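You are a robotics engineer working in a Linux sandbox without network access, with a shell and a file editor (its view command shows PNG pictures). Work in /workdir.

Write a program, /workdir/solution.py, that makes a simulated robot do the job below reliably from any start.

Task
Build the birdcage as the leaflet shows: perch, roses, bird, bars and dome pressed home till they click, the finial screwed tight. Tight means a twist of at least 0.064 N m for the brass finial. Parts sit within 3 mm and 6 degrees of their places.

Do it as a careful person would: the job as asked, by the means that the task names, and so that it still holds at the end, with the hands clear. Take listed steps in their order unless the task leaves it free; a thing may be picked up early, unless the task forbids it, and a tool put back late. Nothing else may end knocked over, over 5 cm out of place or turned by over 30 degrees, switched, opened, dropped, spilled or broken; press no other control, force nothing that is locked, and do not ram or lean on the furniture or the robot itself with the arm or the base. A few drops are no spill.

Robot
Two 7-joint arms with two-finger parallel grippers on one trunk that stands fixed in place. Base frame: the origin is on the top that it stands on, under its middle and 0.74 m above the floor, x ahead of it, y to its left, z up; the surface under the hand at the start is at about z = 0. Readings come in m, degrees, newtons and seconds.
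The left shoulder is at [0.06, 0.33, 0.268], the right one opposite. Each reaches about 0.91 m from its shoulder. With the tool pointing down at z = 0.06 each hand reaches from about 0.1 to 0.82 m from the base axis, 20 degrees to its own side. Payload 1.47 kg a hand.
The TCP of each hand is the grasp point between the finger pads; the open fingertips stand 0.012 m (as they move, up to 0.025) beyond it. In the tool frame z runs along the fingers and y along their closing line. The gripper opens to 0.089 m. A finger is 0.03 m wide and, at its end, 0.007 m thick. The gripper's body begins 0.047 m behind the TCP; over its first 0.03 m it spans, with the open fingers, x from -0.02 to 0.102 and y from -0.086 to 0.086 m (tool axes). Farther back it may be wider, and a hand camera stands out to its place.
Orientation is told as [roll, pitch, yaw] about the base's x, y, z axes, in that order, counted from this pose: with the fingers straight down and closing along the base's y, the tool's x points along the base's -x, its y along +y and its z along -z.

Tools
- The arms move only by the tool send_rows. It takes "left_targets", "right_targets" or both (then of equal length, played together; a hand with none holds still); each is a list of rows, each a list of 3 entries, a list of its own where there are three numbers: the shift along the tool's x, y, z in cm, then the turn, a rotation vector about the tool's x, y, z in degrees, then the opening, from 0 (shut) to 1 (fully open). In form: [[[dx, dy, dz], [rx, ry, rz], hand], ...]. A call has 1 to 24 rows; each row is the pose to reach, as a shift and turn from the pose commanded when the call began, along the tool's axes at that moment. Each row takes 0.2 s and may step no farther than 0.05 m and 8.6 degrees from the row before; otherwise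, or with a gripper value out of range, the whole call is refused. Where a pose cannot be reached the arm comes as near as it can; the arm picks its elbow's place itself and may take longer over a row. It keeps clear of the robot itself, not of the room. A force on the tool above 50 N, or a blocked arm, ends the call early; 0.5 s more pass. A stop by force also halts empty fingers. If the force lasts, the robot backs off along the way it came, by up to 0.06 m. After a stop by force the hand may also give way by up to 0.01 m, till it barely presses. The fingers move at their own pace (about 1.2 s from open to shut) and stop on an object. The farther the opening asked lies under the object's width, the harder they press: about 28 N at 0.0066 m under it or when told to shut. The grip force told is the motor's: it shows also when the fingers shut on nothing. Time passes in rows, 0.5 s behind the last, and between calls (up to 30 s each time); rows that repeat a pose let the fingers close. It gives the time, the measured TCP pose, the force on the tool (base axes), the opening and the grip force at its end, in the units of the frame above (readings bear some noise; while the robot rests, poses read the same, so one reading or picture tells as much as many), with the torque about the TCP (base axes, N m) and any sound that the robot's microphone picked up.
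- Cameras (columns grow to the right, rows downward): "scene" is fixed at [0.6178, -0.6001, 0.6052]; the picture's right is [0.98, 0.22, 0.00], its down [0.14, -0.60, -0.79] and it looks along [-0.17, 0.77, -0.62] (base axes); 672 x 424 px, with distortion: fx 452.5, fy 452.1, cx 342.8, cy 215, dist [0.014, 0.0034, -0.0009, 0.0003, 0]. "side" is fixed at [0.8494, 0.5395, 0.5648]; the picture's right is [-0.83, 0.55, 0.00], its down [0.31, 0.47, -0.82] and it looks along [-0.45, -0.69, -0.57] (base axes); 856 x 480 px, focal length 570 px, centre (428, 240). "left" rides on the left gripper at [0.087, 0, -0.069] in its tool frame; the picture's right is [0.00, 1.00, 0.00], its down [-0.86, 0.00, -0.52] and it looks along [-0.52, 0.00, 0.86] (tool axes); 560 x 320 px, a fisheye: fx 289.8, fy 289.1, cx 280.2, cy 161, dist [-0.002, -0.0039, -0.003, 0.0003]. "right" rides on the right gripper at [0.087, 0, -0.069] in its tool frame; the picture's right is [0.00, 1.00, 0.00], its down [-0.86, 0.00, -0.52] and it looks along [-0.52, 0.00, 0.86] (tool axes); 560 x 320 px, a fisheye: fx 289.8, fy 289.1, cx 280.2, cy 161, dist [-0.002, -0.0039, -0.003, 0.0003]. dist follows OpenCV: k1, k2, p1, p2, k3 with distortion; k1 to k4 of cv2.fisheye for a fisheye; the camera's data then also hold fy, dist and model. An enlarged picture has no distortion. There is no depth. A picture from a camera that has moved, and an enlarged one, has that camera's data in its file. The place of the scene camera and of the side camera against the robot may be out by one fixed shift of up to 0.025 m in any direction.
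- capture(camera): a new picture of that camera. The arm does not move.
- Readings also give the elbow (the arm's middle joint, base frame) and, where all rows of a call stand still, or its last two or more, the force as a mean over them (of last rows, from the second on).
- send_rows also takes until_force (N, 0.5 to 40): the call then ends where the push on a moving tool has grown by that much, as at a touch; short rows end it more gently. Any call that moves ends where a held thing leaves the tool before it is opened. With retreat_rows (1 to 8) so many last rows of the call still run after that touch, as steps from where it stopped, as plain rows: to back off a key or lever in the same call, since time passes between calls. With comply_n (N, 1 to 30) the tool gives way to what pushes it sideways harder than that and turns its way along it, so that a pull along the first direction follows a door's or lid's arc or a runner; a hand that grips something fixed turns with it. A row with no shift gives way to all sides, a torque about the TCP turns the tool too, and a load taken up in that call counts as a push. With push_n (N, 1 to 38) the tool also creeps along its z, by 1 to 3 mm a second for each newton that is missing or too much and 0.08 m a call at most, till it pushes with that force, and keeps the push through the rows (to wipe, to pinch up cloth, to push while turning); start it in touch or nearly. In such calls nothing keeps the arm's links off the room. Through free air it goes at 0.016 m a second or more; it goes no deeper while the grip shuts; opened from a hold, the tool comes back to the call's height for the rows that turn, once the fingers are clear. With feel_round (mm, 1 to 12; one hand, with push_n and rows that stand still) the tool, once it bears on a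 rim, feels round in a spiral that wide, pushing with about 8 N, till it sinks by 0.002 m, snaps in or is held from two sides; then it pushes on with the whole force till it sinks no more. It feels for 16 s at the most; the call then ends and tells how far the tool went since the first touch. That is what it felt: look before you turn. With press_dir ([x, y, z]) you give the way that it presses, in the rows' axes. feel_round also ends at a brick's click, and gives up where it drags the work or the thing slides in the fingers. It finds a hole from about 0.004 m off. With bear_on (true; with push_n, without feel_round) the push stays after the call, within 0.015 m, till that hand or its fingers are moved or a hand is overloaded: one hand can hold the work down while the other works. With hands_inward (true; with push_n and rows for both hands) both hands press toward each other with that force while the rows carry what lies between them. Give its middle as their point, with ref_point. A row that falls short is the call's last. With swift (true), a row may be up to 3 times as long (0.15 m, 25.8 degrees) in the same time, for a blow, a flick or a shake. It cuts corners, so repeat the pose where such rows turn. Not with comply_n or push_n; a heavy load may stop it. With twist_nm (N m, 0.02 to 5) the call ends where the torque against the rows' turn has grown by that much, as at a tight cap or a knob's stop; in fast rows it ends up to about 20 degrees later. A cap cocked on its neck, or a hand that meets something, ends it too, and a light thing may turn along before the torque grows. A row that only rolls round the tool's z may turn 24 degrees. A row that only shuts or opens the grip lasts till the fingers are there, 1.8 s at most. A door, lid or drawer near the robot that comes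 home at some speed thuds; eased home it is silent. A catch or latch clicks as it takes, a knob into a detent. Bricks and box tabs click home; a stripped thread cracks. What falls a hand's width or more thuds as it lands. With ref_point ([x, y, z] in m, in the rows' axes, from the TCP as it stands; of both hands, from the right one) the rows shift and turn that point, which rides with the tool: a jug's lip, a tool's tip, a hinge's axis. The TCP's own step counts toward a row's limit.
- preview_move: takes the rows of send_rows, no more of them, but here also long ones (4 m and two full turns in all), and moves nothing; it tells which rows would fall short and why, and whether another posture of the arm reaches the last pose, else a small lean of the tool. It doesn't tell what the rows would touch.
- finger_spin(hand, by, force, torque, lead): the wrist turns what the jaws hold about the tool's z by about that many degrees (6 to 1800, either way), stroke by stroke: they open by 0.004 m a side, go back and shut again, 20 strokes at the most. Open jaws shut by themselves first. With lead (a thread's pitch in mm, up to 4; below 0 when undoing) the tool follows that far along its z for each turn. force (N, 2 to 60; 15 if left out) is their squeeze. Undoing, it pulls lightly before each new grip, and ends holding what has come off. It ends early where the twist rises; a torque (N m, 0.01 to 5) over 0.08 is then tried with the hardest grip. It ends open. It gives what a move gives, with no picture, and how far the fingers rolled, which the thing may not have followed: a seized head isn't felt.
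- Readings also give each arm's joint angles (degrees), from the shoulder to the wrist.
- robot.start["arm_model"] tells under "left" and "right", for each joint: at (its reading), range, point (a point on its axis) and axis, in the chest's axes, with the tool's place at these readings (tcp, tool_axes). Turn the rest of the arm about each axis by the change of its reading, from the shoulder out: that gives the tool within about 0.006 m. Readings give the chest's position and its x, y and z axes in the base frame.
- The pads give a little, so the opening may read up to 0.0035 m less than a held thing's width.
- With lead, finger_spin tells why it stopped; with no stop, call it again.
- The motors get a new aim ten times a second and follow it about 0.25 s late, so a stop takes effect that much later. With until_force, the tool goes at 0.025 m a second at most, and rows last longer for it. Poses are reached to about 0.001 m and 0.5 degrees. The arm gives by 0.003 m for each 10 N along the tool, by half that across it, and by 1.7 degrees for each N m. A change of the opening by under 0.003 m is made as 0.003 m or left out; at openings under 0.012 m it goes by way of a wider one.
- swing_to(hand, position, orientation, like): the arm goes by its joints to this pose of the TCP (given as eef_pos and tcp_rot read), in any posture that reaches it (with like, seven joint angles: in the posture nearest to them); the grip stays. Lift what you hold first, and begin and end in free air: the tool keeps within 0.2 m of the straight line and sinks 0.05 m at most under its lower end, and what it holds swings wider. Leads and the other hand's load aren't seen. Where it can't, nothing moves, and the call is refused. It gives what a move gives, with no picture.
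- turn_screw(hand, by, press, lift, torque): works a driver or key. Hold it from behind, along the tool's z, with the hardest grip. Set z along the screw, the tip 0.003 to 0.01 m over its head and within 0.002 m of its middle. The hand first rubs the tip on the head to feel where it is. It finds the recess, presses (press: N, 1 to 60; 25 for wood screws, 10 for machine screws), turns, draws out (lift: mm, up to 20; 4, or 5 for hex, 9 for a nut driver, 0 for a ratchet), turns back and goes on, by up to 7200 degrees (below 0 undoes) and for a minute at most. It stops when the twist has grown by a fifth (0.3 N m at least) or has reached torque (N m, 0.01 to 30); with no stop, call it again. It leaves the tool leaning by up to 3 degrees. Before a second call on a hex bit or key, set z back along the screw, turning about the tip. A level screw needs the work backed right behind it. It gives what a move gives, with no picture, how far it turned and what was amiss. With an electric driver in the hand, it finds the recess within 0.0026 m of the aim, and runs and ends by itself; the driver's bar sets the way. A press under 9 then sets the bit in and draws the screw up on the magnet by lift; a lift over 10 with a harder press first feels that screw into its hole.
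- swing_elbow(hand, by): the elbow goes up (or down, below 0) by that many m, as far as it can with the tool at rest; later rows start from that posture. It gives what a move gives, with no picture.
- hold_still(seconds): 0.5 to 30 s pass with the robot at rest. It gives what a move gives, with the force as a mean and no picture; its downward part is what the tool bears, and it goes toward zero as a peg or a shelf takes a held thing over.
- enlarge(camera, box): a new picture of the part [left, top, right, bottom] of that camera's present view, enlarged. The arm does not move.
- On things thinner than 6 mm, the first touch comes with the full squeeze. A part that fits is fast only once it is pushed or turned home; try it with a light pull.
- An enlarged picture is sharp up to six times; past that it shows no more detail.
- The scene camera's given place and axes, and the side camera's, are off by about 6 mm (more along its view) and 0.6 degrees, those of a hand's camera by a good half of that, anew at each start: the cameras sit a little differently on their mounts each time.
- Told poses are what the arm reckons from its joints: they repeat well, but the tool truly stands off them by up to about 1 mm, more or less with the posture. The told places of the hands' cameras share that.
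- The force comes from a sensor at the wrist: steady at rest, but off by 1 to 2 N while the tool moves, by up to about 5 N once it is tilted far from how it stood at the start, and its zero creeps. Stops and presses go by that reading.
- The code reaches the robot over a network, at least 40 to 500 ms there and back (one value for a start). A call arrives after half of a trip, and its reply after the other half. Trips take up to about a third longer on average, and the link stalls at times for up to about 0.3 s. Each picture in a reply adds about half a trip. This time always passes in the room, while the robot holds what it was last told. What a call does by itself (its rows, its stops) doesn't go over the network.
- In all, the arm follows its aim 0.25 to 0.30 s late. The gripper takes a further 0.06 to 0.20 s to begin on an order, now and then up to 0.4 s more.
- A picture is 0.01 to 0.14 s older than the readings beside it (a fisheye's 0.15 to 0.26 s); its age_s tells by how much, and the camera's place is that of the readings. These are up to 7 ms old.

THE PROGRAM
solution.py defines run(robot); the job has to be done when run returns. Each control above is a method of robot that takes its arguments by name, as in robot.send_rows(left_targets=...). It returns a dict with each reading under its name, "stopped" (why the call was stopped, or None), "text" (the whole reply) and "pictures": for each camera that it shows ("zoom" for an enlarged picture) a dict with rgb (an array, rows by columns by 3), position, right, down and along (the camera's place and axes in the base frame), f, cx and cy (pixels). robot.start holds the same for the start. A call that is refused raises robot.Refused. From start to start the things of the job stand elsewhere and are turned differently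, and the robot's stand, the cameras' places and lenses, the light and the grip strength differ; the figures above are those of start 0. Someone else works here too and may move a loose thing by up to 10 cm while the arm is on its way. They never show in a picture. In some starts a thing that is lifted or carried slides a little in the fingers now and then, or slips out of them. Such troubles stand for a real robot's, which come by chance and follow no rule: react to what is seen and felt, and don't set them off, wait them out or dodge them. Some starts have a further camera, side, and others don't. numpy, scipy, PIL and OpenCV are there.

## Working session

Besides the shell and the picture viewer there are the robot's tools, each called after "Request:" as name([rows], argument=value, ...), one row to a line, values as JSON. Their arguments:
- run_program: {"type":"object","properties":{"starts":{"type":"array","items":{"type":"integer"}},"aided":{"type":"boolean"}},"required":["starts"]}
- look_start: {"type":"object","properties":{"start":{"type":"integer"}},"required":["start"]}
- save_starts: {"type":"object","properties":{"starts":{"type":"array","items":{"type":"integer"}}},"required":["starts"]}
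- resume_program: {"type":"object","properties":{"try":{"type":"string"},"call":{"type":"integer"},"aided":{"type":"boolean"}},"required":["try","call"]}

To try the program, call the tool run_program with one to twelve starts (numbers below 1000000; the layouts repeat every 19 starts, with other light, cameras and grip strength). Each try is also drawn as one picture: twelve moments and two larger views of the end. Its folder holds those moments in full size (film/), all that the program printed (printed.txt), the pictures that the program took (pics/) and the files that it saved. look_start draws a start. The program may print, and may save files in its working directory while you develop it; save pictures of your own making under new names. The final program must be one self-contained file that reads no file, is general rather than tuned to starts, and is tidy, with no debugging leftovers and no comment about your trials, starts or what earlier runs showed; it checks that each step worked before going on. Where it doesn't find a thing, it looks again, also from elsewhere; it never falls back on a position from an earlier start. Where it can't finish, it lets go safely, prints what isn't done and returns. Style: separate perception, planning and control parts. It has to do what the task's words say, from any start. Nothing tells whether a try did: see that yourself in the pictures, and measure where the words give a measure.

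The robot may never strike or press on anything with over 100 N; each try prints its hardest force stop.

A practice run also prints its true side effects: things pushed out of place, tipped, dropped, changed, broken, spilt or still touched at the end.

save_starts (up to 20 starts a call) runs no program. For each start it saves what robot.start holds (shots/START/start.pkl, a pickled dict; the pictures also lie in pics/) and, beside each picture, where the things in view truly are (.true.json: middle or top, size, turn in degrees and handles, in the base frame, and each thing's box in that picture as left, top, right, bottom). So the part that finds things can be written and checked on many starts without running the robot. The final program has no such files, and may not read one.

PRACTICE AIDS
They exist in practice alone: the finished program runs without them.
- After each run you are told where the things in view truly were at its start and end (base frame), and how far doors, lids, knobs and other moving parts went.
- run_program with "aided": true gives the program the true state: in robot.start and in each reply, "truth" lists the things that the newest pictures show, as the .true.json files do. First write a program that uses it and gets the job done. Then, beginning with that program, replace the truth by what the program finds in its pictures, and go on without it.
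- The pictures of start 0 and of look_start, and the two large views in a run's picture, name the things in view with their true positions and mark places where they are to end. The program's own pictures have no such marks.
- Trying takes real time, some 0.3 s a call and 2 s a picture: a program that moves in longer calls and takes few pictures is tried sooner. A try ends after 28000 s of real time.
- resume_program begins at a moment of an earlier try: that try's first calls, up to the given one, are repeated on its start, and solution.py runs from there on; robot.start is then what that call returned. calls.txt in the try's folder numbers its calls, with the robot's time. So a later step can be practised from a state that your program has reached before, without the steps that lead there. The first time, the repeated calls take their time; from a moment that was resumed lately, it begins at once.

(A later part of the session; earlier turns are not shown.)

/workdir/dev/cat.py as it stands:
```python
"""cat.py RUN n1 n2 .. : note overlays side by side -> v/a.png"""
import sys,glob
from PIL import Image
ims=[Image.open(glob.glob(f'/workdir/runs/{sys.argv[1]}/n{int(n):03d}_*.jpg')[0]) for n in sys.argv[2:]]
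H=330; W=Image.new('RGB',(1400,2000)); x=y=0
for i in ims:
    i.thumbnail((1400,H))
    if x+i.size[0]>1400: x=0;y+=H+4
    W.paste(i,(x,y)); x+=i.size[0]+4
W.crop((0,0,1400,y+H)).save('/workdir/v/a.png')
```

Request:
run_program(starts=[133,134,135,136,137,138,139,140,141,142,143,144])

```text
start 133: the program ran to its end; ended at 1790 s after 944 calls; force stops 0; side effects: none; picture: runs/036_start133/film.png
truly, at the start (base frame, m): green cage ring middle [0.475, -0.205, 0.024], turned 90.0 degrees; turned perch middle [0.535, -0.073, 0.019], turned 60.0 degrees; china bluebird middle [0.547, 0.015, 0.021], turned 158.0 degrees; mauve paper rose middle [0.404, -0.096, 0.022], turned -78.0 degrees; mauve paper rose middle [0.299, 0.14, 0.022], turned 21.0 degrees; cage bar middle [0.345, -0.125, 0.076], turned 90.0 degrees; cage bar middle [0.345, -0.17, 0.076], turned 90.0 degrees; cage bar middle [0.345, -0.215, 0.076], turned 90.0 degrees; cage bar middle [0.345, -0.26, 0.076], turned 90.0 degrees; cage bar middle [0.345, 0.125, 0.076], turned 90.0 degrees; cage bar middle [0.345, 0.17, 0.076], turned 90.0 degrees; cage bar middle [0.345, 0.215, 0.076], turned 90.0 degrees; cage bar middle [0.345, 0.26, 0.076], turned 90.0 degrees; wire dome middle [0.46, 0.205, 0.05], turned 90.0 degrees; brass finial middle [0.546, 0.258, 0.025], turned 126.0 degrees; green cage plinth middle [0.38, 0.0, 0.02], turned 90.0 degrees
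truly, at the end (base frame, m): green cage ring middle [0.38, -0.004, 0.133], turned 180.0 degrees; turned perch middle [0.38, -0.003, 0.043], turned 85.0 degrees; china bluebird middle [0.38, 0.0, 0.079], turned 87.0 degrees; mauve paper rose middle [0.401, -0.024, 0.03], turned 179.0 degrees; mauve paper rose middle [0.4, 0.017, 0.03], turned 67.0 degrees; cage bar middle [0.4, -0.051, 0.077], turned -104.0 degrees; cage bar middle [0.428, -0.023, 0.077], turned 45.0 degrees; cage bar middle [0.428, 0.017, 0.077], turned -90.0 degrees; cage bar middle [0.36, 0.045, 0.077], turned 45.0 degrees; cage bar middle [0.36, -0.051, 0.077], turned 72.0 degrees; cage bar middle [0.332, 0.017, 0.077], turned 99.0 degrees; cage bar middle [0.4, 0.045, 0.077], turned -79.0 degrees; cage bar middle [0.332, -0.023, 0.077], turned 87.0 degrees; wire dome middle [0.38, -0.004, 0.169], turned 45.0 degrees; brass finial middle [0.38, -0.004, 0.213], turned -150.0 degrees
The birdcage is built.
built 15 time 1790 cpu 115 MB 396

start 134: the program ran to its end; ended at 1866 s after 1007 calls; force stops 0; side effects: none; picture: runs/036_start134/film.png
truly, at the start (base frame, m): green cage ring middle [0.475, -0.205, 0.024], turned 90.0 degrees; turned perch middle [0.444, -0.12, 0.019], turned -160.0 degrees; china bluebird middle [0.61, -0.075, 0.01], turned 97.0 degrees; mauve paper rose middle [0.478, -0.004, 0.022], turned -131.0 degrees; mauve paper rose middle [0.539, 0.012, 0.022], turned -63.0 degrees; cage bar middle [0.345, -0.125, 0.076], turned 90.0 degrees; cage bar middle [0.345, -0.17, 0.076], turned 90.0 degrees; cage bar middle [0.345, -0.215, 0.076], turned 90.0 degrees; cage bar middle [0.345, -0.26, 0.076], turned 90.0 degrees; cage bar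 middle [0.345, 0.125, 0.076], turned 90.0 degrees; cage bar middle [0.345, 0.17, 0.076], turned 90.0 degrees; cage bar middle [0.345, 0.215, 0.076], turned 90.0 degrees; cage bar middle [0.345, 0.26, 0.076], turned 90.0 degrees; wire dome middle [0.445, 0.162, 0.05], turned 3.0 degrees; brass finial middle [0.446, 0.342, 0.014], turned 35.0 degrees; green cage plinth middle [0.38, 0.0, 0.02], turned 90.0 degrees
truly, at the end (base frame, m): green cage ring middle [0.378, -0.002, 0.133], turned -138.0 degrees; turned perch middle [0.378, -0.002, 0.043], turned -101.0 degrees; china bluebird middle [0.378, 0.001, 0.079], turned 88.0 degrees; mauve paper rose middle [0.398, -0.024, 0.03], turned 164.0 degrees; mauve paper rose middle [0.399, 0.018, 0.03], turned 113.0 degrees; cage bar middle [0.357, -0.049, 0.077], turned 133.0 degrees; cage bar middle [0.329, -0.02, 0.077], turned 105.0 degrees; cage bar middle [0.427, 0.016, 0.077], turned 122.0 degrees; cage bar middle [0.36, 0.047, 0.077], turned 151.0 degrees; cage bar middle [0.396, -0.051, 0.077], turned 38.0 degrees; cage bar middle [0.4, 0.045, 0.077], turned -92.0 degrees; cage bar middle [0.331, 0.019, 0.077], turned -107.0 degrees; cage bar middle [0.426, -0.024, 0.077], turned 132.0 degrees; wire dome middle [0.378, -0.002, 0.169], turned -137.0 degrees; brass finial middle [0.378, -0.002, 0.213], turned -150.0 degrees
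The birdcage is built.
built 15 time 1866 cpu 107 MB 395

start 135: the program ran to its end; ended at 2166 s after 1322 calls; force stops 0; side effects: none; picture: runs/036_start135/film.png
truly, at the start (base frame, m): green cage ring middle [0.475, -0.205, 0.024], turned 90.0 degrees; turned perch middle [0.531, -0.114, 0.019], turned 160.0 degrees; china bluebird middle [0.553, -0.008, 0.021], turned -157.0 degrees; mauve paper rose middle [0.563, 0.181, 0.022], turned -148.0 degrees; mauve paper rose middle [0.525, 0.116, 0.026], turned 90.0 degrees; cage bar middle [0.345, -0.125, 0.076], turned 90.0 degrees; cage bar middle [0.345, -0.17, 0.076], turned 90.0 degrees; cage bar middle [0.345, -0.215, 0.076], turned 90.0 degrees; cage bar middle [0.345, -0.26, 0.076], turned 90.0 degrees; cage bar middle [0.345, 0.125, 0.076], turned 90.0 degrees; cage bar middle [0.345, 0.17, 0.076], turned 90.0 degrees; cage bar middle [0.345, 0.215, 0.076], turned 90.0 degrees; cage bar middle [0.345, 0.26, 0.076], turned 90.0 degrees; wire dome middle [0.46, 0.205, 0.05], turned 90.0 degrees; brass finial middle [0.464, 0.351, 0.014], turned -95.0 degrees; green cage plinth middle [0.38, 0.0, 0.02], turned 90.0 degrees
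truly, at the end (base frame, m): green cage ring middle [0.381, -0.001, 0.133], turned -4.0 degrees; turned perch middle [0.381, -0.001, 0.043], turned -75.0 degrees; china bluebird middle [0.381, 0.002, 0.079], turned 88.0 degrees; mauve paper rose middle [0.4, -0.023, 0.03], turned 159.0 degrees; mauve paper rose middle [0.403, 0.019, 0.03], turned 162.0 degrees; cage bar middle [0.428, -0.023, 0.077], turned 91.0 degrees; cage bar middle [0.358, -0.047, 0.077], turned 176.0 degrees; cage bar middle [0.332, -0.017, 0.077], turned -113.0 degrees; cage bar middle [0.398, -0.05, 0.077], turned -68.0 degrees; cage bar middle [0.334, 0.022, 0.077], turned -77.0 degrees; cage bar middle [0.404, 0.046, 0.077], turned -78.0 degrees; cage bar middle [0.43, 0.016, 0.077], turned -156.0 degrees; cage bar middle [0.364, 0.049, 0.077], turned 115.0 degrees; wire dome middle [0.381, -0.001, 0.169], turned -139.0 degrees; brass finial middle [0.381, -0.001, 0.213], turned -97.0 degrees
The right hand met something on its way in.
The bar slipped out of the fingers.
The bar did not find its seat.
The bar slipped out of the fingers.
The left hand has no way to its aim.
The right hand met something on its way in.
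The right hand met something on its way in.
The bar slipped out of the fingers.
The birdcage is built.
built 15 time 2166 cpu 166 MB 399

start 136: the program ran to its end; ended at 2492 s after 1427 calls; force stops 0; side effects: bc rose broken; picture: runs/036_start136/film.png
truly, at the start (base frame, m): green cage ring middle [0.475, -0.205, 0.024], turned 90.0 degrees; turned perch middle [0.475, -0.08, 0.019], turned -11.0 degrees; china bluebird middle [0.293, 0.053, 0.021], turned 93.0 degrees; mauve paper rose middle [0.549, 0.083, 0.022], turned 100.0 degrees; mauve paper rose middle [0.298, 0.171, 0.022], turned -153.0 degrees; cage bar middle [0.345, -0.125, 0.076], turned 90.0 degrees; cage bar middle [0.345, -0.17, 0.076], turned 90.0 degrees; cage bar middle [0.345, -0.215, 0.076], turned 90.0 degrees; cage bar middle [0.345, -0.26, 0.076], turned 90.0 degrees; cage bar middle [0.345, 0.125, 0.076], turned 90.0 degrees; cage bar middle [0.345, 0.17, 0.076], turned 90.0 degrees; cage bar middle [0.345, 0.215, 0.076], turned 90.0 degrees; cage bar middle [0.345, 0.26, 0.076], turned 90.0 degrees; wire dome middle [0.46, 0.205, 0.05], turned 90.0 degrees; brass finial middle [0.513, 0.354, 0.014], turned -92.0 degrees; green cage plinth middle [0.38, 0.0, 0.02], turned 90.0 degrees
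truly, at the end (base frame, m): green cage ring middle [0.378, 0.002, 0.133], turned 92.0 degrees; turned perch middle [0.379, 0.002, 0.043], turned 161.0 degrees; china bluebird middle [0.379, 0.005, 0.079], turned 94.0 degrees; mauve paper rose middle [0.4, -0.018, 0.03], turned 147.0 degrees; mauve paper rose middle [0.399, 0.024, 0.03], turned -160.0 degrees; cage bar middle [0.426, 0.024, 0.077], turned 140.0 degrees; cage bar middle [0.401, -0.045, 0.077], turned 100.0 degrees; cage bar middle [0.357, 0.05, 0.077], turned 170.0 degrees; cage bar middle [0.33, 0.02, 0.077], turned -151.0 degrees; cage bar middle [0.397, 0.051, 0.077], turned -132.0 degrees; cage bar middle [0.428, -0.015, 0.077], turned -1.0 degrees; cage bar middle [0.332, -0.02, 0.077], turned 5.0 degrees; cage bar middle [0.361, -0.047, 0.077], turned -43.0 degrees; wire dome middle [0.378, 0.002, 0.169], turned 92.0 degrees; brass finial middle [0.378, 0.002, 0.213], turned -80.0 degrees
The rose slipped out of the fingers.
The fingers did not close on the rose.
The bar did not find its seat.
The bar slipped out of the fingers.
The bar is not to be made out in the fingers.
The ring did not find its seat.
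The dome slipped out of the fingers.
The left hand met something on its way in.
The birdcage is built.
built 15 time 2492 cpu 425 MB 455

start 137: the program ran to its end; ended at 1652 s after 1042 calls; force stops 0; side effects: none; picture: runs/036_start137/film.png
truly, at the start (base frame, m): green cage ring middle [0.475, -0.205, 0.024], turned 90.0 degrees; turned perch middle [0.482, -0.034, 0.019], turned 96.0 degrees; china bluebird middle [0.525, -0.012, 0.035], turned 90.0 degrees; mauve paper rose middle [0.558, 0.087, 0.022], turned 66.0 degrees; mauve paper rose middle [0.471, -0.099, 0.022], turned -128.0 degrees; cage bar middle [0.345, -0.125, 0.076], turned 90.0 degrees; cage bar middle [0.345, -0.17, 0.076], turned 90.0 degrees; cage bar middle [0.345, -0.215, 0.076], turned 90.0 degrees; cage bar middle [0.345, -0.26, 0.076], turned 90.0 degrees; cage bar middle [0.345, 0.125, 0.076], turned 90.0 degrees; cage bar middle [0.345, 0.17, 0.076], turned 90.0 degrees; cage bar middle [0.345, 0.215, 0.076], turned 90.0 degrees; cage bar middle [0.345, 0.26, 0.076], turned 90.0 degrees; wire dome middle [0.46, 0.205, 0.05], turned 90.0 degrees; brass finial middle [0.349, 0.317, 0.025], turned -28.0 degrees; green cage plinth middle [0.38, 0.0, 0.02], turned 90.0 degrees
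truly, at the end (base frame, m): green cage ring middle [0.382, -0.004, 0.133], turned 175.0 degrees; turned perch middle [0.382, -0.004, 0.043], turned -76.0 degrees; china bluebird middle [0.382, -0.001, 0.079], turned 86.0 degrees; mauve paper rose middle [0.399, -0.027, 0.03], turned 11.0 degrees; mauve paper rose middle [0.403, 0.016, 0.03], turned -105.0 degrees; cage bar middle [0.398, -0.053, 0.077], turned -171.0 degrees; cage bar middle [0.333, -0.021, 0.077], turned 148.0 degrees; cage bar middle [0.431, 0.012, 0.077], turned -4.0 degrees; cage bar middle [0.365, 0.045, 0.077], turned -140.0 degrees; cage bar middle [0.428, -0.027, 0.077], turned 73.0 degrees; cage bar middle [0.405, 0.042, 0.077], turned 177.0 degrees; cage bar middle [0.335, 0.019, 0.077], turned 88.0 degrees; cage bar middle [0.359, -0.051, 0.077], turned -36.0 degrees; wire dome middle [0.382, -0.004, 0.169], turned 85.0 degrees; brass finial middle [0.382, -0.004, 0.213], turned 79.0 degrees
The ring slipped out of the fingers.
The dome did not find its seat.
The birdcage is built.
built 15 time 1652 cpu 97 MB 391

start 138: the program ran to its end; ended at 1563 s after 980 calls; force stops 0; side effects: none; picture: runs/036_start138/film.png
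truly, at the start (base frame, m): green cage ring middle [0.475, -0.205, 0.024], turned 90.0 degrees; turned perch middle [0.432, -0.106, 0.019], turned -121.0 degrees; china bluebird middle [0.486, -0.117, 0.021], turned -8.0 degrees; mauve paper rose middle [0.554, 0.05, 0.022], turned -31.0 degrees; mauve paper rose middle [0.388, 0.107, 0.022], turned 164.0 degrees; cage bar middle [0.345, -0.125, 0.076], turned 90.0 degrees; cage bar middle [0.345, -0.17, 0.076], turned 90.0 degrees; cage bar middle [0.345, -0.215, 0.076], turned 90.0 degrees; cage bar middle [0.345, -0.26, 0.076], turned 90.0 degrees; cage bar middle [0.345, 0.125, 0.076], turned 90.0 degrees; cage bar middle [0.345, 0.17, 0.076], turned 90.0 degrees; cage bar middle [0.345, 0.215, 0.076], turned 90.0 degrees; cage bar middle [0.345, 0.26, 0.076], turned 90.0 degrees; wire dome middle [0.486, 0.176, 0.05], turned 162.0 degrees; brass finial middle [0.329, 0.364, 0.009], turned 110.0 degrees; birdcage leaflet middle [0.173, -0.013, 0.133], turned 89.0 degrees
truly, at the end (base frame, m): green cage ring middle [0.381, 0.002, 0.133], turned -136.0 degrees; turned perch middle [0.381, 0.001, 0.043], turned -178.0 degrees; china bluebird middle [0.381, 0.004, 0.079], turned 89.0 degrees; mauve paper rose middle [0.4, -0.019, 0.03], turned -61.0 degrees; mauve paper rose middle [0.4, 0.021, 0.03], turned 41.0 degrees; cage bar middle [0.429, -0.019, 0.077], turned 148.0 degrees; cage bar middle [0.4, -0.047, 0.077], turned -47.0 degrees; cage bar middle [0.333, -0.018, 0.077], turned -34.0 degrees; cage bar middle [0.333, 0.022, 0.077], turned -65.0 degrees; cage bar middle [0.401, 0.049, 0.077], turned 54.0 degrees; cage bar middle [0.429, 0.021, 0.077], turned -163.0 degrees; cage bar middle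 [0.362, 0.049, 0.077], turned 148.0 degrees; cage bar middle [0.36, -0.047, 0.077], turned 104.0 degrees; wire dome middle [0.381, 0.002, 0.169], turned 179.0 degrees; brass finial middle [0.381, 0.002, 0.213], turned -110.0 degrees
The birdcage is built.
built 15 time 1563 cpu 125 MB 393

start 139: the program ran to its end; ended at 1549 s after 963 calls; force stops 0; side effects: none; picture: runs/036_start139/film.png
truly, at the start (base frame, m): green cage ring middle [0.475, -0.205, 0.024], turned 90.0 degrees; turned perch middle [0.357, 0.088, 0.019], turned -169.0 degrees; china bluebird middle [0.546, -0.008, 0.021], turned -59.0 degrees; mauve paper rose middle [0.525, 0.054, 0.026], turned 90.0 degrees; mauve paper rose middle [0.305, 0.179, 0.022], turned 136.0 degrees; cage bar middle [0.345, -0.125, 0.076], turned 90.0 degrees; cage bar middle [0.345, -0.17, 0.076], turned 90.0 degrees; cage bar middle [0.345, -0.215, 0.076], turned 90.0 degrees; cage bar middle [0.345, -0.26, 0.076], turned 90.0 degrees; cage bar middle [0.345, 0.125, 0.076], turned 90.0 degrees; cage bar middle [0.345, 0.17, 0.076], turned 90.0 degrees; cage bar middle [0.345, 0.215, 0.076], turned 90.0 degrees; cage bar middle [0.345, 0.26, 0.076], turned 90.0 degrees; wire dome middle [0.491, 0.185, 0.05], turned 90.0 degrees; brass finial middle [0.48, 0.314, 0.025], turned -163.0 degrees; green cage plinth middle [0.38, 0.0, 0.02], turned 90.0 degrees
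truly, at the end (base frame, m): green cage ring middle [0.382, -0.002, 0.133], turned -137.0 degrees; turned perch middle [0.382, -0.002, 0.043], turned 130.0 degrees; china bluebird middle [0.382, 0.001, 0.079], turned 89.0 degrees; mauve paper rose middle [0.401, -0.024, 0.03], turned 44.0 degrees; mauve paper rose middle [0.403, 0.019, 0.03], turned 167.0 degrees; cage bar middle [0.429, -0.023, 0.077], turned 135.0 degrees; cage bar middle [0.361, -0.049, 0.077], turned -95.0 degrees; cage bar middle [0.363, 0.047, 0.077], turned -44.0 degrees; cage bar middle [0.401, -0.05, 0.077], turned -105.0 degrees; cage bar middle [0.334, 0.019, 0.077], turned -106.0 degrees; cage bar middle [0.402, 0.046, 0.077], turned 162.0 degrees; cage bar middle [0.43, 0.017, 0.077], turned -14.0 degrees; cage bar middle [0.333, -0.021, 0.077], turned -60.0 degrees; wire dome middle [0.382, -0.002, 0.169], turned -137.0 degrees; brass finial middle [0.382, -0.002, 0.213], turned -78.0 degrees
The birdcage is built.
built 15 time 1549 cpu 118 MB 395

start 140: the program ran to its end; ended at 1977 s after 1093 calls; force stops 0; side effects: none; picture: runs/036_start140/film.png
truly, at the start (base frame, m): green cage ring middle [0.475, -0.205, 0.024], turned 90.0 degrees; turned perch middle [0.531, -0.039, 0.019], turned 139.0 degrees; china bluebird middle [0.481, -0.071, 0.021], turned 96.0 degrees; mauve paper rose middle [0.486, 0.005, 0.022], turned 115.0 degrees; mauve paper rose middle [0.525, 0.116, 0.026], turned 90.0 degrees; cage bar middle [0.345, -0.125, 0.076], turned 90.0 degrees; cage bar middle [0.345, -0.17, 0.076], turned 90.0 degrees; cage bar middle [0.345, -0.215, 0.076], turned 90.0 degrees; cage bar middle [0.345, -0.26, 0.076], turned 90.0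 degrees; cage bar middle [0.345, 0.125, 0.076], turned 90.0 degrees; cage bar middle [0.345, 0.17, 0.076], turned 90.0 degrees; cage bar middle [0.345, 0.215, 0.076], turned 90.0 degrees; cage bar middle [0.345, 0.26, 0.076], turned 90.0 degrees; wire dome middle [0.46, 0.205, 0.05], turned 90.0 degrees; brass finial middle [0.484, 0.291, 0.025], turned 4.0 degrees; green cage plinth middle [0.38, 0.0, 0.02], turned 90.0 degrees
truly, at the end (base frame, m): green cage ring middle [0.38, -0.002, 0.133], turned 176.0 degrees; turned perch middle [0.38, -0.002, 0.043], turned -86.0 degrees; china bluebird middle [0.38, 0.001, 0.079], turned 88.0 degrees; mauve paper rose middle [0.402, 0.019, 0.03], turned -166.0 degrees; mauve paper rose middle [0.398, -0.024, 0.03], turned 57.0 degrees; cage bar middle [0.358, -0.048, 0.077], turned -106.0 degrees; cage bar middle [0.331, -0.019, 0.077], turned 13.0 degrees; cage bar middle [0.427, -0.024, 0.077], turned -76.0 degrees; cage bar middle [0.397, -0.051, 0.077], turned -30.0 degrees; cage bar middle [0.333, 0.021, 0.077], turned -76.0 degrees; cage bar middle [0.403, 0.045, 0.077], turned 16.0 degrees; cage bar middle [0.429, 0.016, 0.077], turned -101.0 degrees; cage bar middle [0.363, 0.048, 0.077], turned -104.0 degrees; wire dome middle [0.38, -0.002, 0.169], turned 87.0 degrees; brass finial middle [0.38, -0.002, 0.213], turned 87.0 degrees
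The bar slipped out of the fingers.
The dome did not find its seat.
The birdcage is built.
built 15 time 1977 cpu 102 MB 392

start 141: the program ran to its end; ended at 1651 s after 1029 calls; force stops 0; side effects: none; picture: runs/036_start141/film.png
truly, at the start (base frame, m): green cage ring middle [0.475, -0.205, 0.024], turned 90.0 degrees; turned perch middle [0.485, -0.027, 0.019], turned 33.0 degrees; china bluebird middle [0.547, 0.062, 0.021], turned 69.0 degrees; mauve paper rose middle [0.482, -0.077, 0.022], turned -178.0 degrees; mauve paper rose middle [0.296, 0.186, 0.022], turned 6.0 degrees; cage bar middle [0.345, -0.125, 0.076], turned 90.0 degrees; cage bar middle [0.345, -0.17, 0.076], turned 90.0 degrees; cage bar middle [0.345, -0.215, 0.076], turned 90.0 degrees; cage bar middle [0.345, -0.26, 0.076], turned 90.0 degrees; cage bar middle [0.345, 0.125, 0.076], turned 90.0 degrees; cage bar middle [0.345, 0.17, 0.076], turned 90.0 degrees; cage bar middle [0.345, 0.215, 0.076], turned 90.0 degrees; cage bar middle [0.345, 0.26, 0.076], turned 90.0 degrees; wire dome middle [0.51, 0.193, 0.05], turned 90.0 degrees; brass finial middle [0.444, 0.345, 0.014], turned -6.0 degrees; green cage plinth middle [0.38, 0.0, 0.02], turned 90.0 degrees
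truly, at the end (base frame, m): green cage ring middle [0.38, -0.004, 0.133], turned 42.0 degrees; turned perch middle [0.381, -0.004, 0.043], turned 153.0 degrees; china bluebird middle [0.381, -0.001, 0.079], turned 86.0 degrees; mauve paper rose middle [0.4, -0.026, 0.03], turned 119.0 degrees; mauve paper rose middle [0.401, 0.016, 0.03], turned 64.0 degrees; cage bar middle [0.399, -0.052, 0.077], turned -106.0 degrees; cage bar middle [0.332, -0.021, 0.077], turned 29.0 degrees; cage bar middle [0.43, 0.014, 0.077], turned -154.0 degrees; cage bar middle [0.359, -0.051, 0.077], turned 27.0 degrees; cage bar middle [0.428, -0.025, 0.077], turned 103.0 degrees; cage bar middle [0.403, 0.044, 0.077], turned -150.0 degrees; cage bar middle [0.363, 0.045, 0.077], turned 28.0 degrees; cage bar middle [0.334, 0.018, 0.077], turned 121.0 degrees; wire dome middle [0.38, -0.004, 0.169], turned -93.0 degrees; brass finial middle [0.38, -0.004, 0.213], turned 67.0 degrees
The finial slipped out of the fingers.
The birdcage is built.
built 15 time 1651 cpu 131 MB 389

start 142: the program ran to its end; ended at 1899 s after 991 calls; force stops 0; side effects: none; picture: runs/036_start142/film.png
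truly, at the start (base frame, m): green cage ring middle [0.475, -0.205, 0.024], turned 90.0 degrees; turned perch middle [0.557, -0.09, 0.019], turned -147.0 degrees; china bluebird middle [0.487, 0.0, 0.021], turned 56.0 degrees; mauve paper rose middle [0.49, -0.105, 0.022], turned 33.0 degrees; mauve paper rose middle [0.3, 0.211, 0.022], turned -140.0 degrees; cage bar middle [0.345, -0.125, 0.076], turned 90.0 degrees; cage bar middle [0.345, -0.17, 0.076], turned 90.0 degrees; cage bar middle [0.345, -0.215, 0.076], turned 90.0 degrees; cage bar middle [0.345, -0.26, 0.076], turned 90.0 degrees; cage bar middle [0.345, 0.125, 0.076], turned 90.0 degrees; cage bar middle [0.345, 0.17, 0.076], turned 90.0 degrees; cage bar middle [0.345, 0.215, 0.076], turned 90.0 degrees; cage bar middle [0.345, 0.26, 0.076], turned 90.0 degrees; wire dome middle [0.495, 0.207, 0.05], turned -157.0 degrees; brass finial middle [0.263, 0.301, 0.014], turned -122.0 degrees; green cage plinth middle [0.38, 0.0, 0.02], turned 90.0 degrees
truly, at the end (base frame, m): green cage ring middle [0.385, -0.001, 0.133], turned 174.0 degrees; turned perch middle [0.385, -0.001, 0.043], turned 152.0 degrees; china bluebird middle [0.385, 0.002, 0.079], turned 85.0 degrees; mauve paper rose middle [0.402, -0.023, 0.03], turned -54.0 degrees; mauve paper rose middle [0.406, 0.019, 0.03], turned -84.0 degrees; cage bar middle [0.431, -0.025, 0.077], turned 57.0 degrees; cage bar middle [0.36, -0.047, 0.077], turned -91.0 degrees; cage bar middle [0.369, 0.048, 0.077], turned -143.0 degrees; cage bar middle [0.335, -0.017, 0.077], turned 57.0 degrees; cage bar middle [0.339, 0.023, 0.077], turned -28.0 degrees; cage bar middle [0.434, 0.014, 0.077], turned -45.0 degrees; cage bar middle [0.409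, 0.045, 0.077], turned 177.0 degrees; cage bar middle [0.4, -0.051, 0.077], turned -31.0 degrees; wire dome middle [0.385, -0.001, 0.169], turned 175.0 degrees; brass finial middle [0.385, -0.001, 0.213], turned 22.0 degrees
The right hand met something on its way in.
The birdcage is built.
built 15 time 1899 cpu 127 MB 465

start 143: the program ran to its end; ended at 1826 s after 1017 calls; force stops 0; side effects: none; picture: runs/036_start143/film.png
truly, at the start (base frame, m): green cage ring middle [0.475, -0.205, 0.024], turned 90.0 degrees; turned perch middle [0.553, 0.018, 0.019], turned 179.0 degrees; china bluebird middle [0.48, -0.068, 0.021], turned 78.0 degrees; mauve paper rose middle [0.541, 0.213, 0.022], turned -84.0 degrees; mauve paper rose middle [0.55, 0.114, 0.022], turned 125.0 degrees; cage bar middle [0.345, -0.125, 0.076], turned 90.0 degrees; cage bar middle [0.345, -0.17, 0.076], turned 90.0 degrees; cage bar middle [0.345, -0.215, 0.076], turned 90.0 degrees; cage bar middle [0.345, -0.26, 0.076], turned 90.0 degrees; cage bar middle [0.345, 0.125, 0.076], turned 90.0 degrees; cage bar middle [0.345, 0.17, 0.076], turned 90.0 degrees; cage bar middle [0.345, 0.215, 0.076], turned 90.0 degrees; cage bar middle [0.345, 0.26, 0.076], turned 90.0 degrees; wire dome middle [0.46, 0.205, 0.05], turned 90.0 degrees; brass finial middle [0.544, 0.379, 0.014], turned -155.0 degrees; green cage plinth middle [0.38, 0.0, 0.02], turned 90.0 degrees
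truly, at the end (base frame, m): green cage ring middle [0.381, -0.003, 0.133], turned -140.0 degrees; turned perch middle [0.381, -0.003, 0.043], turned 154.0 degrees; china bluebird middle [0.382, 0.0, 0.079], turned 88.0 degrees; mauve paper rose middle [0.4, -0.025, 0.03], turned -133.0 degrees; mauve paper rose middle [0.404, 0.016, 0.03], turned -165.0 degrees; cage bar middle [0.428, -0.027, 0.077], turned 134.0 degrees; cage bar middle [0.431, 0.013, 0.077], turned -79.0 degrees; cage bar middle [0.358, -0.049, 0.077], turned -32.0 degrees; cage bar middle [0.398, -0.053, 0.077], turned -168.0 degrees; cage bar middle [0.335, 0.02, 0.077], turned 73.0 degrees; cage bar middle [0.405, 0.043, 0.077], turned 48.0 degrees; cage bar middle [0.332, -0.019, 0.077], turned -135.0 degrees; cage bar middle [0.365, 0.046, 0.077], turned 14.0 degrees; wire dome middle [0.381, -0.003, 0.169], turned 174.0 degrees; brass finial middle [0.381, -0.003, 0.213], turned -86.0 degrees
The perch is not to be made out in the fingers.
The birdcage is built.
built 15 time 1826 cpu 103 MB 403

start 144: the program ran to its end; ended at 2104 s after 1025 calls; force stops 0; side effects: none; picture: runs/036_start144/film.png
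truly, at the start (base frame, m): green cage ring middle [0.475, -0.205, 0.024], turned 90.0 degrees; turned perch middle [0.264, -0.098, 0.008], turned -8.0 degrees; china bluebird middle [0.541, 0.19, 0.021], turned 91.0 degrees; mauve paper rose middle [0.553, 0.056, 0.022], turned -163.0 degrees; mauve paper rose middle [0.385, 0.098, 0.022], turned -106.0 degrees; cage bar middle [0.345, -0.125, 0.076], turned 90.0 degrees; cage bar middle [0.345, -0.17, 0.076], turned 90.0 degrees; cage bar middle [0.345, -0.215, 0.076], turned 90.0 degrees; cage bar middle [0.345, -0.26, 0.076], turned 90.0 degrees; cage bar middle [0.345, 0.125, 0.076], turned 90.0 degrees; cage bar middle [0.345, 0.17, 0.076], turned 90.0 degrees; cage bar middle [0.345, 0.215, 0.076], turned 90.0 degrees; cage bar middle [0.345, 0.26, 0.076], turned 90.0 degrees; wire dome middle [0.46, 0.205, 0.05], turned 90.0 degrees; brass finial middle [0.547, 0.259, 0.025], turned 11.0 degrees; green cage plinth middle [0.38, 0.0, 0.02], turned 90.0 degrees
truly, at the end (base frame, m): green cage ring middle [0.38, -0.001, 0.133], turned 43.0 degrees; turned perch middle [0.38, -0.001, 0.043], turned -67.0 degrees; china bluebird middle [0.38, 0.002, 0.079], turned 86.0 degrees; mauve paper rose middle [0.4, -0.023, 0.03], turned 150.0 degrees; mauve paper rose middle [0.4, 0.019, 0.03], turned 26.0 degrees; cage bar middle [0.331, -0.018, 0.077], turned 11.0 degrees; cage bar middle [0.429, 0.017, 0.077], turned 75.0 degrees; cage bar middle [0.398, -0.05, 0.077], turned 14.0 degrees; cage bar middle [0.427, -0.023, 0.077], turned -122.0 degrees; cage bar middle [0.402, 0.046, 0.077], turned 172.0 degrees; cage bar middle [0.333, 0.022, 0.077], turned 175.0 degrees; cage bar middle [0.358, -0.048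, 0.077], turned 62.0 degrees; cage bar middle [0.363, 0.048, 0.077], turned 147.0 degrees; wire dome middle [0.38, -0.001, 0.169], turned 87.0 degrees; brass finial middle [0.38, -0.001, 0.213], turned 98.0 degrees
The left hand was stopped: stopped in row 4 (left hand): the held thing left the tool; the commanded pose is now the measured one.
The bird slipped out of the fingers.
The birdcage is built.
built 15 time 2104 cpu 133 MB 402
```

```bash
cd /workdir; cp -r src /tmp/src_036; W=140 ./B 036_start136 0 520
```

```text
0 limits (-1, -1) (-1, -1) (-1, -1) 4.12.0
55 survey [003]
60 inspect perch True 0.6961 [ 0.4749 -0.0803 0.0203] [ 0.9788 -0.1831 -0.0916] [004]
60 pick right 4 False [ 0.4569 -0.0768 0.041 ] [-0.0917 0.0078 -0.9958] 0.03
64 inspect perch True 0.6961 [ 0.4753 -0.0801 0.02 ] [ 0.9796 -0.1832 -0.0826] [005]
68 grasp 0 0.018 27.5 [-0.2 -0.1 0. ]
76 handover 0.75865626 [-0.64 -0.04 0.66 2.35 0.95 -0.56] [006]
80 grasp 0 0.0136 27.6 [-0.3 -0.1 0.1]
94 gauge perch 0.8410567 [ 0.4401 0.4121 -0.1648 -0.6115 -0.0122 0.1981] [ 0.0136 0.0263 0.0056 -0.0001 0.0001 -0. ] [007]
101 sight 0.98742276 [-0.2268 -0.1813 0.2228 -0.1019 -0.116 -0.0228] [008]
103 peck [0. 0. 0.] 6.199 [ 0.3 -0.3 0.3] [-0.05 0.01 3.8 ]
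124 inspect rose True 0.8609 [0.5505 0.0832 0.027 ] [0. 0. 1.] [009]
127 inspect rose True 0.8609 [0.5487 0.0835 0.023 ] [0. 0. 1.] [010]
127 pick left 1 True [0.5487 0.0835 0.0445] [ 0. 0. -1.] 0.0437
131 inspect rose True 0.8609 [0.5484 0.0835 0.023 ] [0. 0. 1.] [011]
135 grasp 0.0297 0.0308 2.5 [0.1 0. 0. ]
136 grasp 0.02613 0.03 13.9 [0.1 0. 0. ]
150 gauge rose 0.9819138 [-0.5157 -0.2333 0.843 -0.4461 0.2376 -0.1055] [-0.0006 0.0001 0.0248 0. -0. 0. ] [012]
158 sight 0.9853475 [ 0.2493 0.6708 -0.1634 0.1824 0.0433 -0.0484] [013]
160 peck [0. 0. 0.] 6.911 [0.3 0. 0.1] [-0.38 0.17 2.09]
174 inspect rose True 0.7868 [0.2952 0.1705 0.027 ] [0. 0. 1.] [014]
178 inspect rose True 0.7868 [0.2968 0.1705 0.0229] [0. 0. 1.] [015]
178 pick right 26 True [0.3005 0.1695 0.0463] [ 0.2662 -0.0713 -0.9613] 0.0437
183 inspect rose True 0.7868 [0.2969 0.1705 0.0229] [0. 0. 1.] [016]
187 grasp 0.0297 0.0312 4.2 [-0.4 0.1 -0.3]
188 grasp 0.02653 0.0312 17 [-0.5 0.1 -0.3]
189 send_rows stopped in row 5 (right hand): the held thing left the tool; the commanded pose is now the measured one []
189 PRINT The rose slipped out of the fingers.
189 way out right [-11.86 3.1 43.3 ]
225 survey [017]
230 inspect rose True 0.716 [0.2694 0.1586 0.012 ] [-0.5246 -0.0691 -0.8486] [018]
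233 inspect rose True 0.716 [0.2707 0.1583 0.011 ] [ 0. 0. -1.] [019]
233 pick left 38 False [0.2762 0.1488 0.0401] [ 0. 0. -1.] 0.0118
238 inspect rose True 0.716 [0.2704 0.1583 0.012 ] [-0.5246 -0.0691 -0.8486] [020]
238 pick left True False [0.276 0.1467 0.038 ] [ 0. -0. -1.] 0.032
245 inspect rose True 0.716 [0.2707 0.1579 0.012 ] [-0.5291 0. -0.8486] [021]
245 pick left True False [0.2763 0.1459 0.038 ] [ 0. 0. -1.] 0.032
252 inspect rose True 0.716 [0.2716 0.1568 0.012 ] [-0.5291 0. -0.8486] [022]
256 grasp 0.022 0.0224 0.2 [0.5 0.5 0.3]
257 grasp 0.01788 0.018 1.7 [-0.4 0. 0.4]
258 grasp 0.01412 0.0168 8.1 [-0.2 -0.1 0.2]
260 send_rows stopped in row 1 (left hand): the held thing left the tool; the commanded pose is now the measured one []
260 grasp 0.01188 0.0108 0.1 [-0.3 0.1 0.6]
261 grasp 0.007738 0.0084 0 [-0.2 0. 0.4]
262 PRINT The fingers did not close on the rose.
262 way out left [-0.05 -0.17 45. ]
297 survey [023]
302 inspect rose True 0.7058 [0.2728 0.1519 0.012 ] [-0.4888 0.2025 -0.8486] [024]
305 inspect rose True 0.7058 [0.274 0.151 0.011] [ 0. 0. -1.] [025]
305 pick right 35 False [0.274 0.151 0.0401] [ 0. 0. -1.] 0.0158
311 inspect rose True 0.7058 [0.2733 0.1513 0.012 ] [-0.4582 0.2646 -0.8486] [026]
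311 pick right True False [0.2832 0.1433 0.0408] [ 0.183 -0.183 -0.9659] 0.015
312 grip waits 0.015 0.0164 0.1
318 inspect rose True 0.7058 [0.2732 0.1508 0.012 ] [-0.4582 0.2646 -0.8486] [027]
322 grasp 0 0.0036 25 [-0.3 0.9 1.6]
335 inspect rose True 0.7431 [0.4588 0.087 0.022 ] [ 0. 0. -1.] [028]
338 inspect rose True 0.7431 [0.4591 0.088 0.023 ] [ 0.5111 0.1369 -0.8486] [029]
338 pick left 34 False [0.4442 0.084 0.0476] [ 0.5111 0.1369 -0.8486] 0.0158
343 inspect rose True 0.7431 [0.4593 0.0881 0.023 ] [ 0.5111 0.1369 -0.8486] [030]
347 grasp 0 0.004 25.3 [-0.2 0. 1.6]
355 handover 0.7146 [ 1.27 -0.31 0.01 0. 0. 0. ] [031]
359 send_rows stopped in row 1 (right hand): the held thing left the tool; the commanded pose is now the measured one ['heard: cr
359 grasp 0.0297 0.028 18.5 [-0.1 -0.4 0.6]
361 grasp 0.02875 0.0292 0 [ 0.1 -0.2 0.5]
362 grasp 0.02458 0.0288 14.8 [ 0.2 -0.3 0.6]
369 refused swing_to was refused: it found no way there; nothing moved
371 refused swing_to was refused: it found no way there; nothing moved
372 refused swing_to was refused: it found no way there; nothing moved
374 refused swing_to was refused: it found no way there; nothing moved
376 refused swing_to was refused: it found no way there; nothing moved
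378 refused swing_to was refused: it found no way there; nothing moved
380 refused swing_to was refused: it found no way there; nothing moved
382 refused swing_to was refused: it found no way there; nothing moved
395 gauge rose 0.9674594 [0.3285 0.1627 0.1948 0.8911 0.3028 0.0306] [-0.0004 -0. -0.0029 -0. -0. -0. ] [032]
403 sight 0.9809048 [ 0.78 -1.26 0.35 0.15 -0.06 0.92] [033]
405 peck [0. 0. 0.] 6.393 [ 0.3 -0.2 0.1] [0.39 0.17 2.61]
417 pressed False [0.4 0.18 1.51]
428 tamped True [-0.1984 0.2318 -0.3945]
434 inspect bird True 0.3192 [0.2918 0.0528 0.0227] [ 0.9341 -0.0025 -0.357 ] [034]
434 pick left 13 False [0.2713 0.047 0.0493] [-0.3508 0.178 -0.9194] 0.0158
438 inspect bird True 0.3192 [0.2925 0.0521 0.022 ] [ 0.9302 -0.0022 -0.3671] [035]
442 grasp 0 0.0036 25.3 [ 0.8 0.2 -0.1]
451 handover 0.86396426 [0.15 0.05 0.6 0.52 1.41 0.94] [036]
455 grasp 0 0.022 28 [ 0.5 -0.3 0.6]
469 gauge bird 0.95834714 [-0.1 -0.15 0.49 -1.13 -0.99 1.96] [-0.0102 -0.0059 0.0343 0.0001 -0. -0.0001] [037]
476 sight 0.9880557 [-0.1574 0.1639 -0.0174 -0.0333 0.0349 0.1308] [038]
478 peck [0. 0. 0.] 6.943 [ 0. -0.2 -0.2] [-0.2 -0.1 2.05]
496 inspect bar True 0.6724 [ 0.3452 -0.1248 0.0744] [-0.0013 -0.0003 1. ] [039]
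496 pick right 1 True [ 0.3451 -0.1248 0.1353] [ 0.0013 0.0003 -1. ] 0.024
500 inspect bar True 0.6724 [ 0.3446 -0.1248 0.0755] [-0.003 -0.0006 1. ] [040]
504 grasp 0 0.0116 27.8 [-0.2 -0.2 0.2]
517 gauge bar 0.7514476 [-0.2246 0.0124 -0.5086 0.0528 0.5651 0.2395] [-0.2078 0.0016 0.0157 -0. -0.0008 -0. ] [041]
```

```bash
cd /workdir; W=260 ./L 036_start136 347 364; python3 dev/cat.py 036_start136 30 31; grep -h -A3 "handover" runs/0[23]*/log.txt | grep -c . ; for r in runs/0[23]*; do awk -v r=$(basename $r) '$4=="inspect"{k=$5} $4=="handover"{h=1; if(k=="rose") print r,$0} h&&k=="rose"&&($4=="grasp"||$0~/heard/){print "      ",$0} $4=="gauge"||$4=="PRINT"{h=0}' $r/log.txt 2>/dev/null; done | tr -s ' ' | cut -c1-150 | tail -70
```

```text
 347 714.8 338 grasp 0 0.004 25.3 [-0.2 0. 1.6]
 355 742.5 351 handover 0.7146 [ 1.27 -0.31 0.01 0. 0. 0. ] [031]
 359 750.5 351 send_rows stopped in row 1 (right hand): the held thing left the tool; the commanded pose is now the measured one ['heard: crack'] 
 359 750.5 351 grasp 0.0297 0.028 18.5 [-0.1 -0.4 0.6]
 361 753.3 351 grasp 0.02875 0.0292 0 [ 0.1 -0.2 0.5]
 362 754.6 351 grasp 0.02458 0.0288 14.8 [ 0.2 -0.3 0.6]
1024
029_start58 392 665.7 189 handover 0 [0. 0. 0. 0. 0. 0.] [028]
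029_start58 489 847.2 249 handover 0 [0. 0. 0. 0. 0. 0.] [034]
029_start68 455 739.2 129 handover 0 [0. 0. 0. 0. 0. 0.] [030]
030_start65 317 625.9 154 handover 0.7451 [0.96 1.15 0.09 0. 0. 0. ] [026]
 321 633.5 154 grasp 0.0297 0.0324 5.7 [-0.3 0.2 0.2]
031_start92 377 766.7 173 handover 0.04629 [ 3.46 -1.53 4.37 0. 0. 0. ] [032]
031_start92 458 986.6 292 handover 0.7805 [1.23 1.21 0.03 0. 0. 0. ] [040]
 462 995.8 292 grasp 0.0297 0.0312 3.7 [-0.9 -0.7 0.1]
 463 997.1 292 grasp 0.0266 0.0297 11.2 [-1.4 -2.4 0.2]
 465 999.8 292 send_rows stopped in row 3 (right hand): the held thing left the tool; the commanded pose is now the measured one ['heard: thud'] 
031_start94 252 468.6 315 handover 0.6343 [-0.68 -1.96 0.14 0. 0. 0. ] [023]
 256 475.4 315 grasp 0.0297 0.0309 2.7 [-3.2 1.1 2. ]
 257 476.5 315 grasp 0.0263 0.0309 10 [-3.1 1.3 1.9]
032_start107 209 365.8 160 handover 0.8153 [-0.3192 -0.1685 -0.0135 0. 0. 0. ] [017]
 213 372.5 160 grasp 0.0297 0.0328 6.6 [-0.9 1.1 1.7]
032_start108 316 603.4 132 handover 0.6654 [0.2659 0.5255 0.0372 0. 0. 0. ] [025]
 320 611.5 132 grasp 0.0297 0.0323 4.5 [-2.9 2.6 -0.6]
 321 613.2 132 grasp 0.02665 0.0319 11 [-3. 2.6 -0.6]
032_start111 440 893.4 276 handover 0.7073 [-0.0548 0.6366 -0.0152 0. 0. 0. ] [038]
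 444 902.1 276 grasp 0.0297 0.0324 7.6 [2.9 5.9 4.3]
 463 926.8 277 swing_to stopped (right hand): the held thing left the tool; the commanded pose is now the measured one ['heard: thud'] 
032_start111 538 1107.0 362 handover 0.4262 [1.58 1.02 0.24 0. 0. 0. ] [046]
 542 1115.1 362 grasp 0.0297 0.0304 0.6 [-2.3 2.2 1.2]
 543 1116.7 362 grasp 0.0258 0.03 12.9 [-1.9 2.1 1.2]
035_start114 290 632.7 179 handover 0.6495 [-1.85 -0.82 0.1 0. 0. 0. ] [022]
 294 641.0 179 grasp 0.0297 0.03 0.7 [ 0.5 -0.2 -0.2]
 295 642.6 179 grasp 0.0257 0.03 10.7 [ 0.3 -0.5 -0.3]
 297 646.4 179 grasp 0.02408 0.0291 12 [-0.2 -0.2 -0.3]
 299 649.4 179 grasp 0.02277 0.0285 13.3 [-0.8 -0.3 -0.2]
035_start116 312 632.8 282 handover 0.7651 [ 1.08 1.81 -0.03 0. 0. 0. ] [027]
 316 640.1 282 grasp 0.0297 0.0326 7.9 [-2.4 -0.3 -0.8]
 318 642.4 282 grasp 0.02741 0.0323 11.7 [-2.1 -0.1 -0.7]
 320 645.1 282 grasp 0.02603 0.0317 12.5 [-3.4 -0.9 -0.6]
 322 647.9 282 grasp 0.02484 0.0304 14.1 [-3.1 -0.9 -0.8]
035_start118 255 460.2 254 handover 0.756 [-0.3856 0.2555 0.0464 0. 0. 0. ] [022]
 259 467.2 254 grasp 0.0297 0.03 0.3 [-0.2 0.6 -0.3]
 260 468.3 254 grasp 0.0256 0.0296 7.4 [-0.2 0.8 0.3]
 262 470.3 254 grasp 0.0232 0.0292 14.6 [0.1 0.7 0.2]
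036_start136 355 742.5 351 handover 0.7146 [ 1.27 -0.31 0.01 0. 0. 0. ] [031]
 359 750.5 351 send_rows stopped in row 1 (right hand): the held thing left the tool; the commanded pose is now the measured one ['heard: crack'] 
 359 750.5 351 grasp 0.0297 0.028 18.5 [-0.1 -0.4 0.6]
 361 753.3 351 grasp 0.02875 0.0292 0 [ 0.1 -0.2 0.5]
 362 754.6 351 grasp 0.02458 0.0288 14.8 [ 0.2 -0.3 0.6]
```

View /workdir/v/a.png

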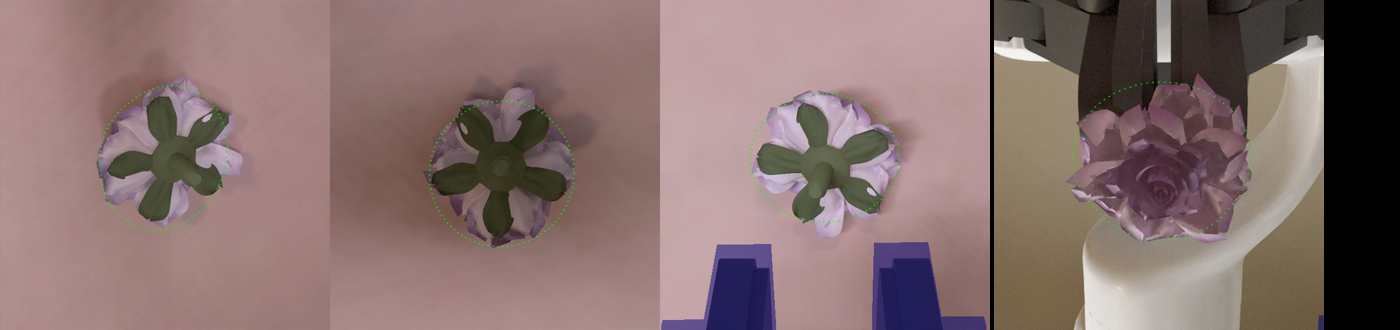

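```bash
cd /workdir; grep -B3 -A2 crack runs/*/log.txt | tr -s ' ' | cut -c1-230 | head -50; echo; grep -h "held thing left" -A1 runs/03*/log.txt | grep -A1 "row 1 " | tr -s ' ' | cut -c1-200 | head -30
```

```text
runs/036_start136/log.txt- 349 729.4 350 route left [0.4214 0.0779 0.3108] [0.4601 0.0278 0.2148] [0.4601 0.0278 0.1698] [ 38. 17. -31. 135. 102. 93. 4.]
runs/036_start136/log.txt- 352 738.0 350 route right [ 0.42 -0.42 0.3 ] [ 0.46 -0.0686 0.17 ] [ 0.46 -0.0686 0.17 ] [ 33. 26. -32. 134. 99. 101. -1.]
runs/036_start136/log.txt- 355 742.5 351 handover 0.7146 [ 1.27 -0.31 0.01 0. 0. 0. ] [031]
runs/036_start136/log.txt: 359 750.5 351 send_rows stopped in row 1 (right hand): the held thing left the tool; the commanded pose is now the measured one ['heard: crack'] 
runs/036_start136/log.txt- 359 750.5 351 grasp 0.0297 0.028 18.5 [-0.1 -0.4 0.6]
runs/036_start136/log.txt- 361 753.3 351 grasp 0.02875 0.0292 0 [ 0.1 -0.2 0.5]

 884 1521.7 123 send_rows stopped in row 1 (left hand): the held thing left the tool; the commanded pose is now the measured one [] 
 884 1521.7 123 grasp 0 0.0115 28 [-0.2 -0.1 0.7]
--
 257 492.8 80 send_rows stopped in row 1 (right hand): the held thing left the tool; the commanded pose is now the measured one [] 
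 257 492.8 80 PRINT The rose slipped out of the fingers.
--
1268 2337.0 234 send_rows stopped in row 1 (right hand): the held thing left the tool; the commanded pose is now the measured one [] 
1268 2337.0 234 grasp 0 0 22.7 [0. 0.1 0.2]
--
 188 353.2 47 send_rows stopped in row 1 (right hand): the held thing left the tool; the commanded pose is now the measured one [] 
 188 353.2 47 grip waits 0.0297 0.0328 1.4
--
 202 405.2 71 send_rows stopped in row 1 (left hand): the held thing left the tool; the commanded pose is now the measured one [] 
 202 405.2 71 grasp 0.0258 0.026 0 [-0.1 -0.2 -0.2]
--
 346 532.6 92 send_rows stopped in row 1 (right hand): the held thing left the tool; the commanded pose is now the measured one [] 
 346 532.6 92 grasp 0.0297 0.0313 3.4 [ 0.2 -0.2 -0.1]
--
 905 1760.2 129 send_rows stopped in row 1 (right hand): the held thing left the tool; the commanded pose is now the measured one [] 
 905 1760.2 129 grasp 0 0 22.8 [0. 0.4 1.5]
--
 260 486.4 165 send_rows stopped in row 1 (left hand): the held thing left the tool; the commanded pose is now the measured one [] 
 260 486.4 165 grasp 0.01188 0.0108 0.1 [-0.3 0.1 0.6]
--
 359 750.5 351 send_rows stopped in row 1 (right hand): the held thing left the tool; the commanded pose is now the measured one ['heard: crack'] 
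 359 750.5 351 grasp 0.0297 0.028 18.5 [-0.1 -0.4 0.6]
--
 186 338.5 47 send_rows stopped in row 1 (right hand): the held thing left the tool; the commanded pose is now the measured one [] 
 186 338.5 47 grip waits 0.0297 0.0319 1.5
```

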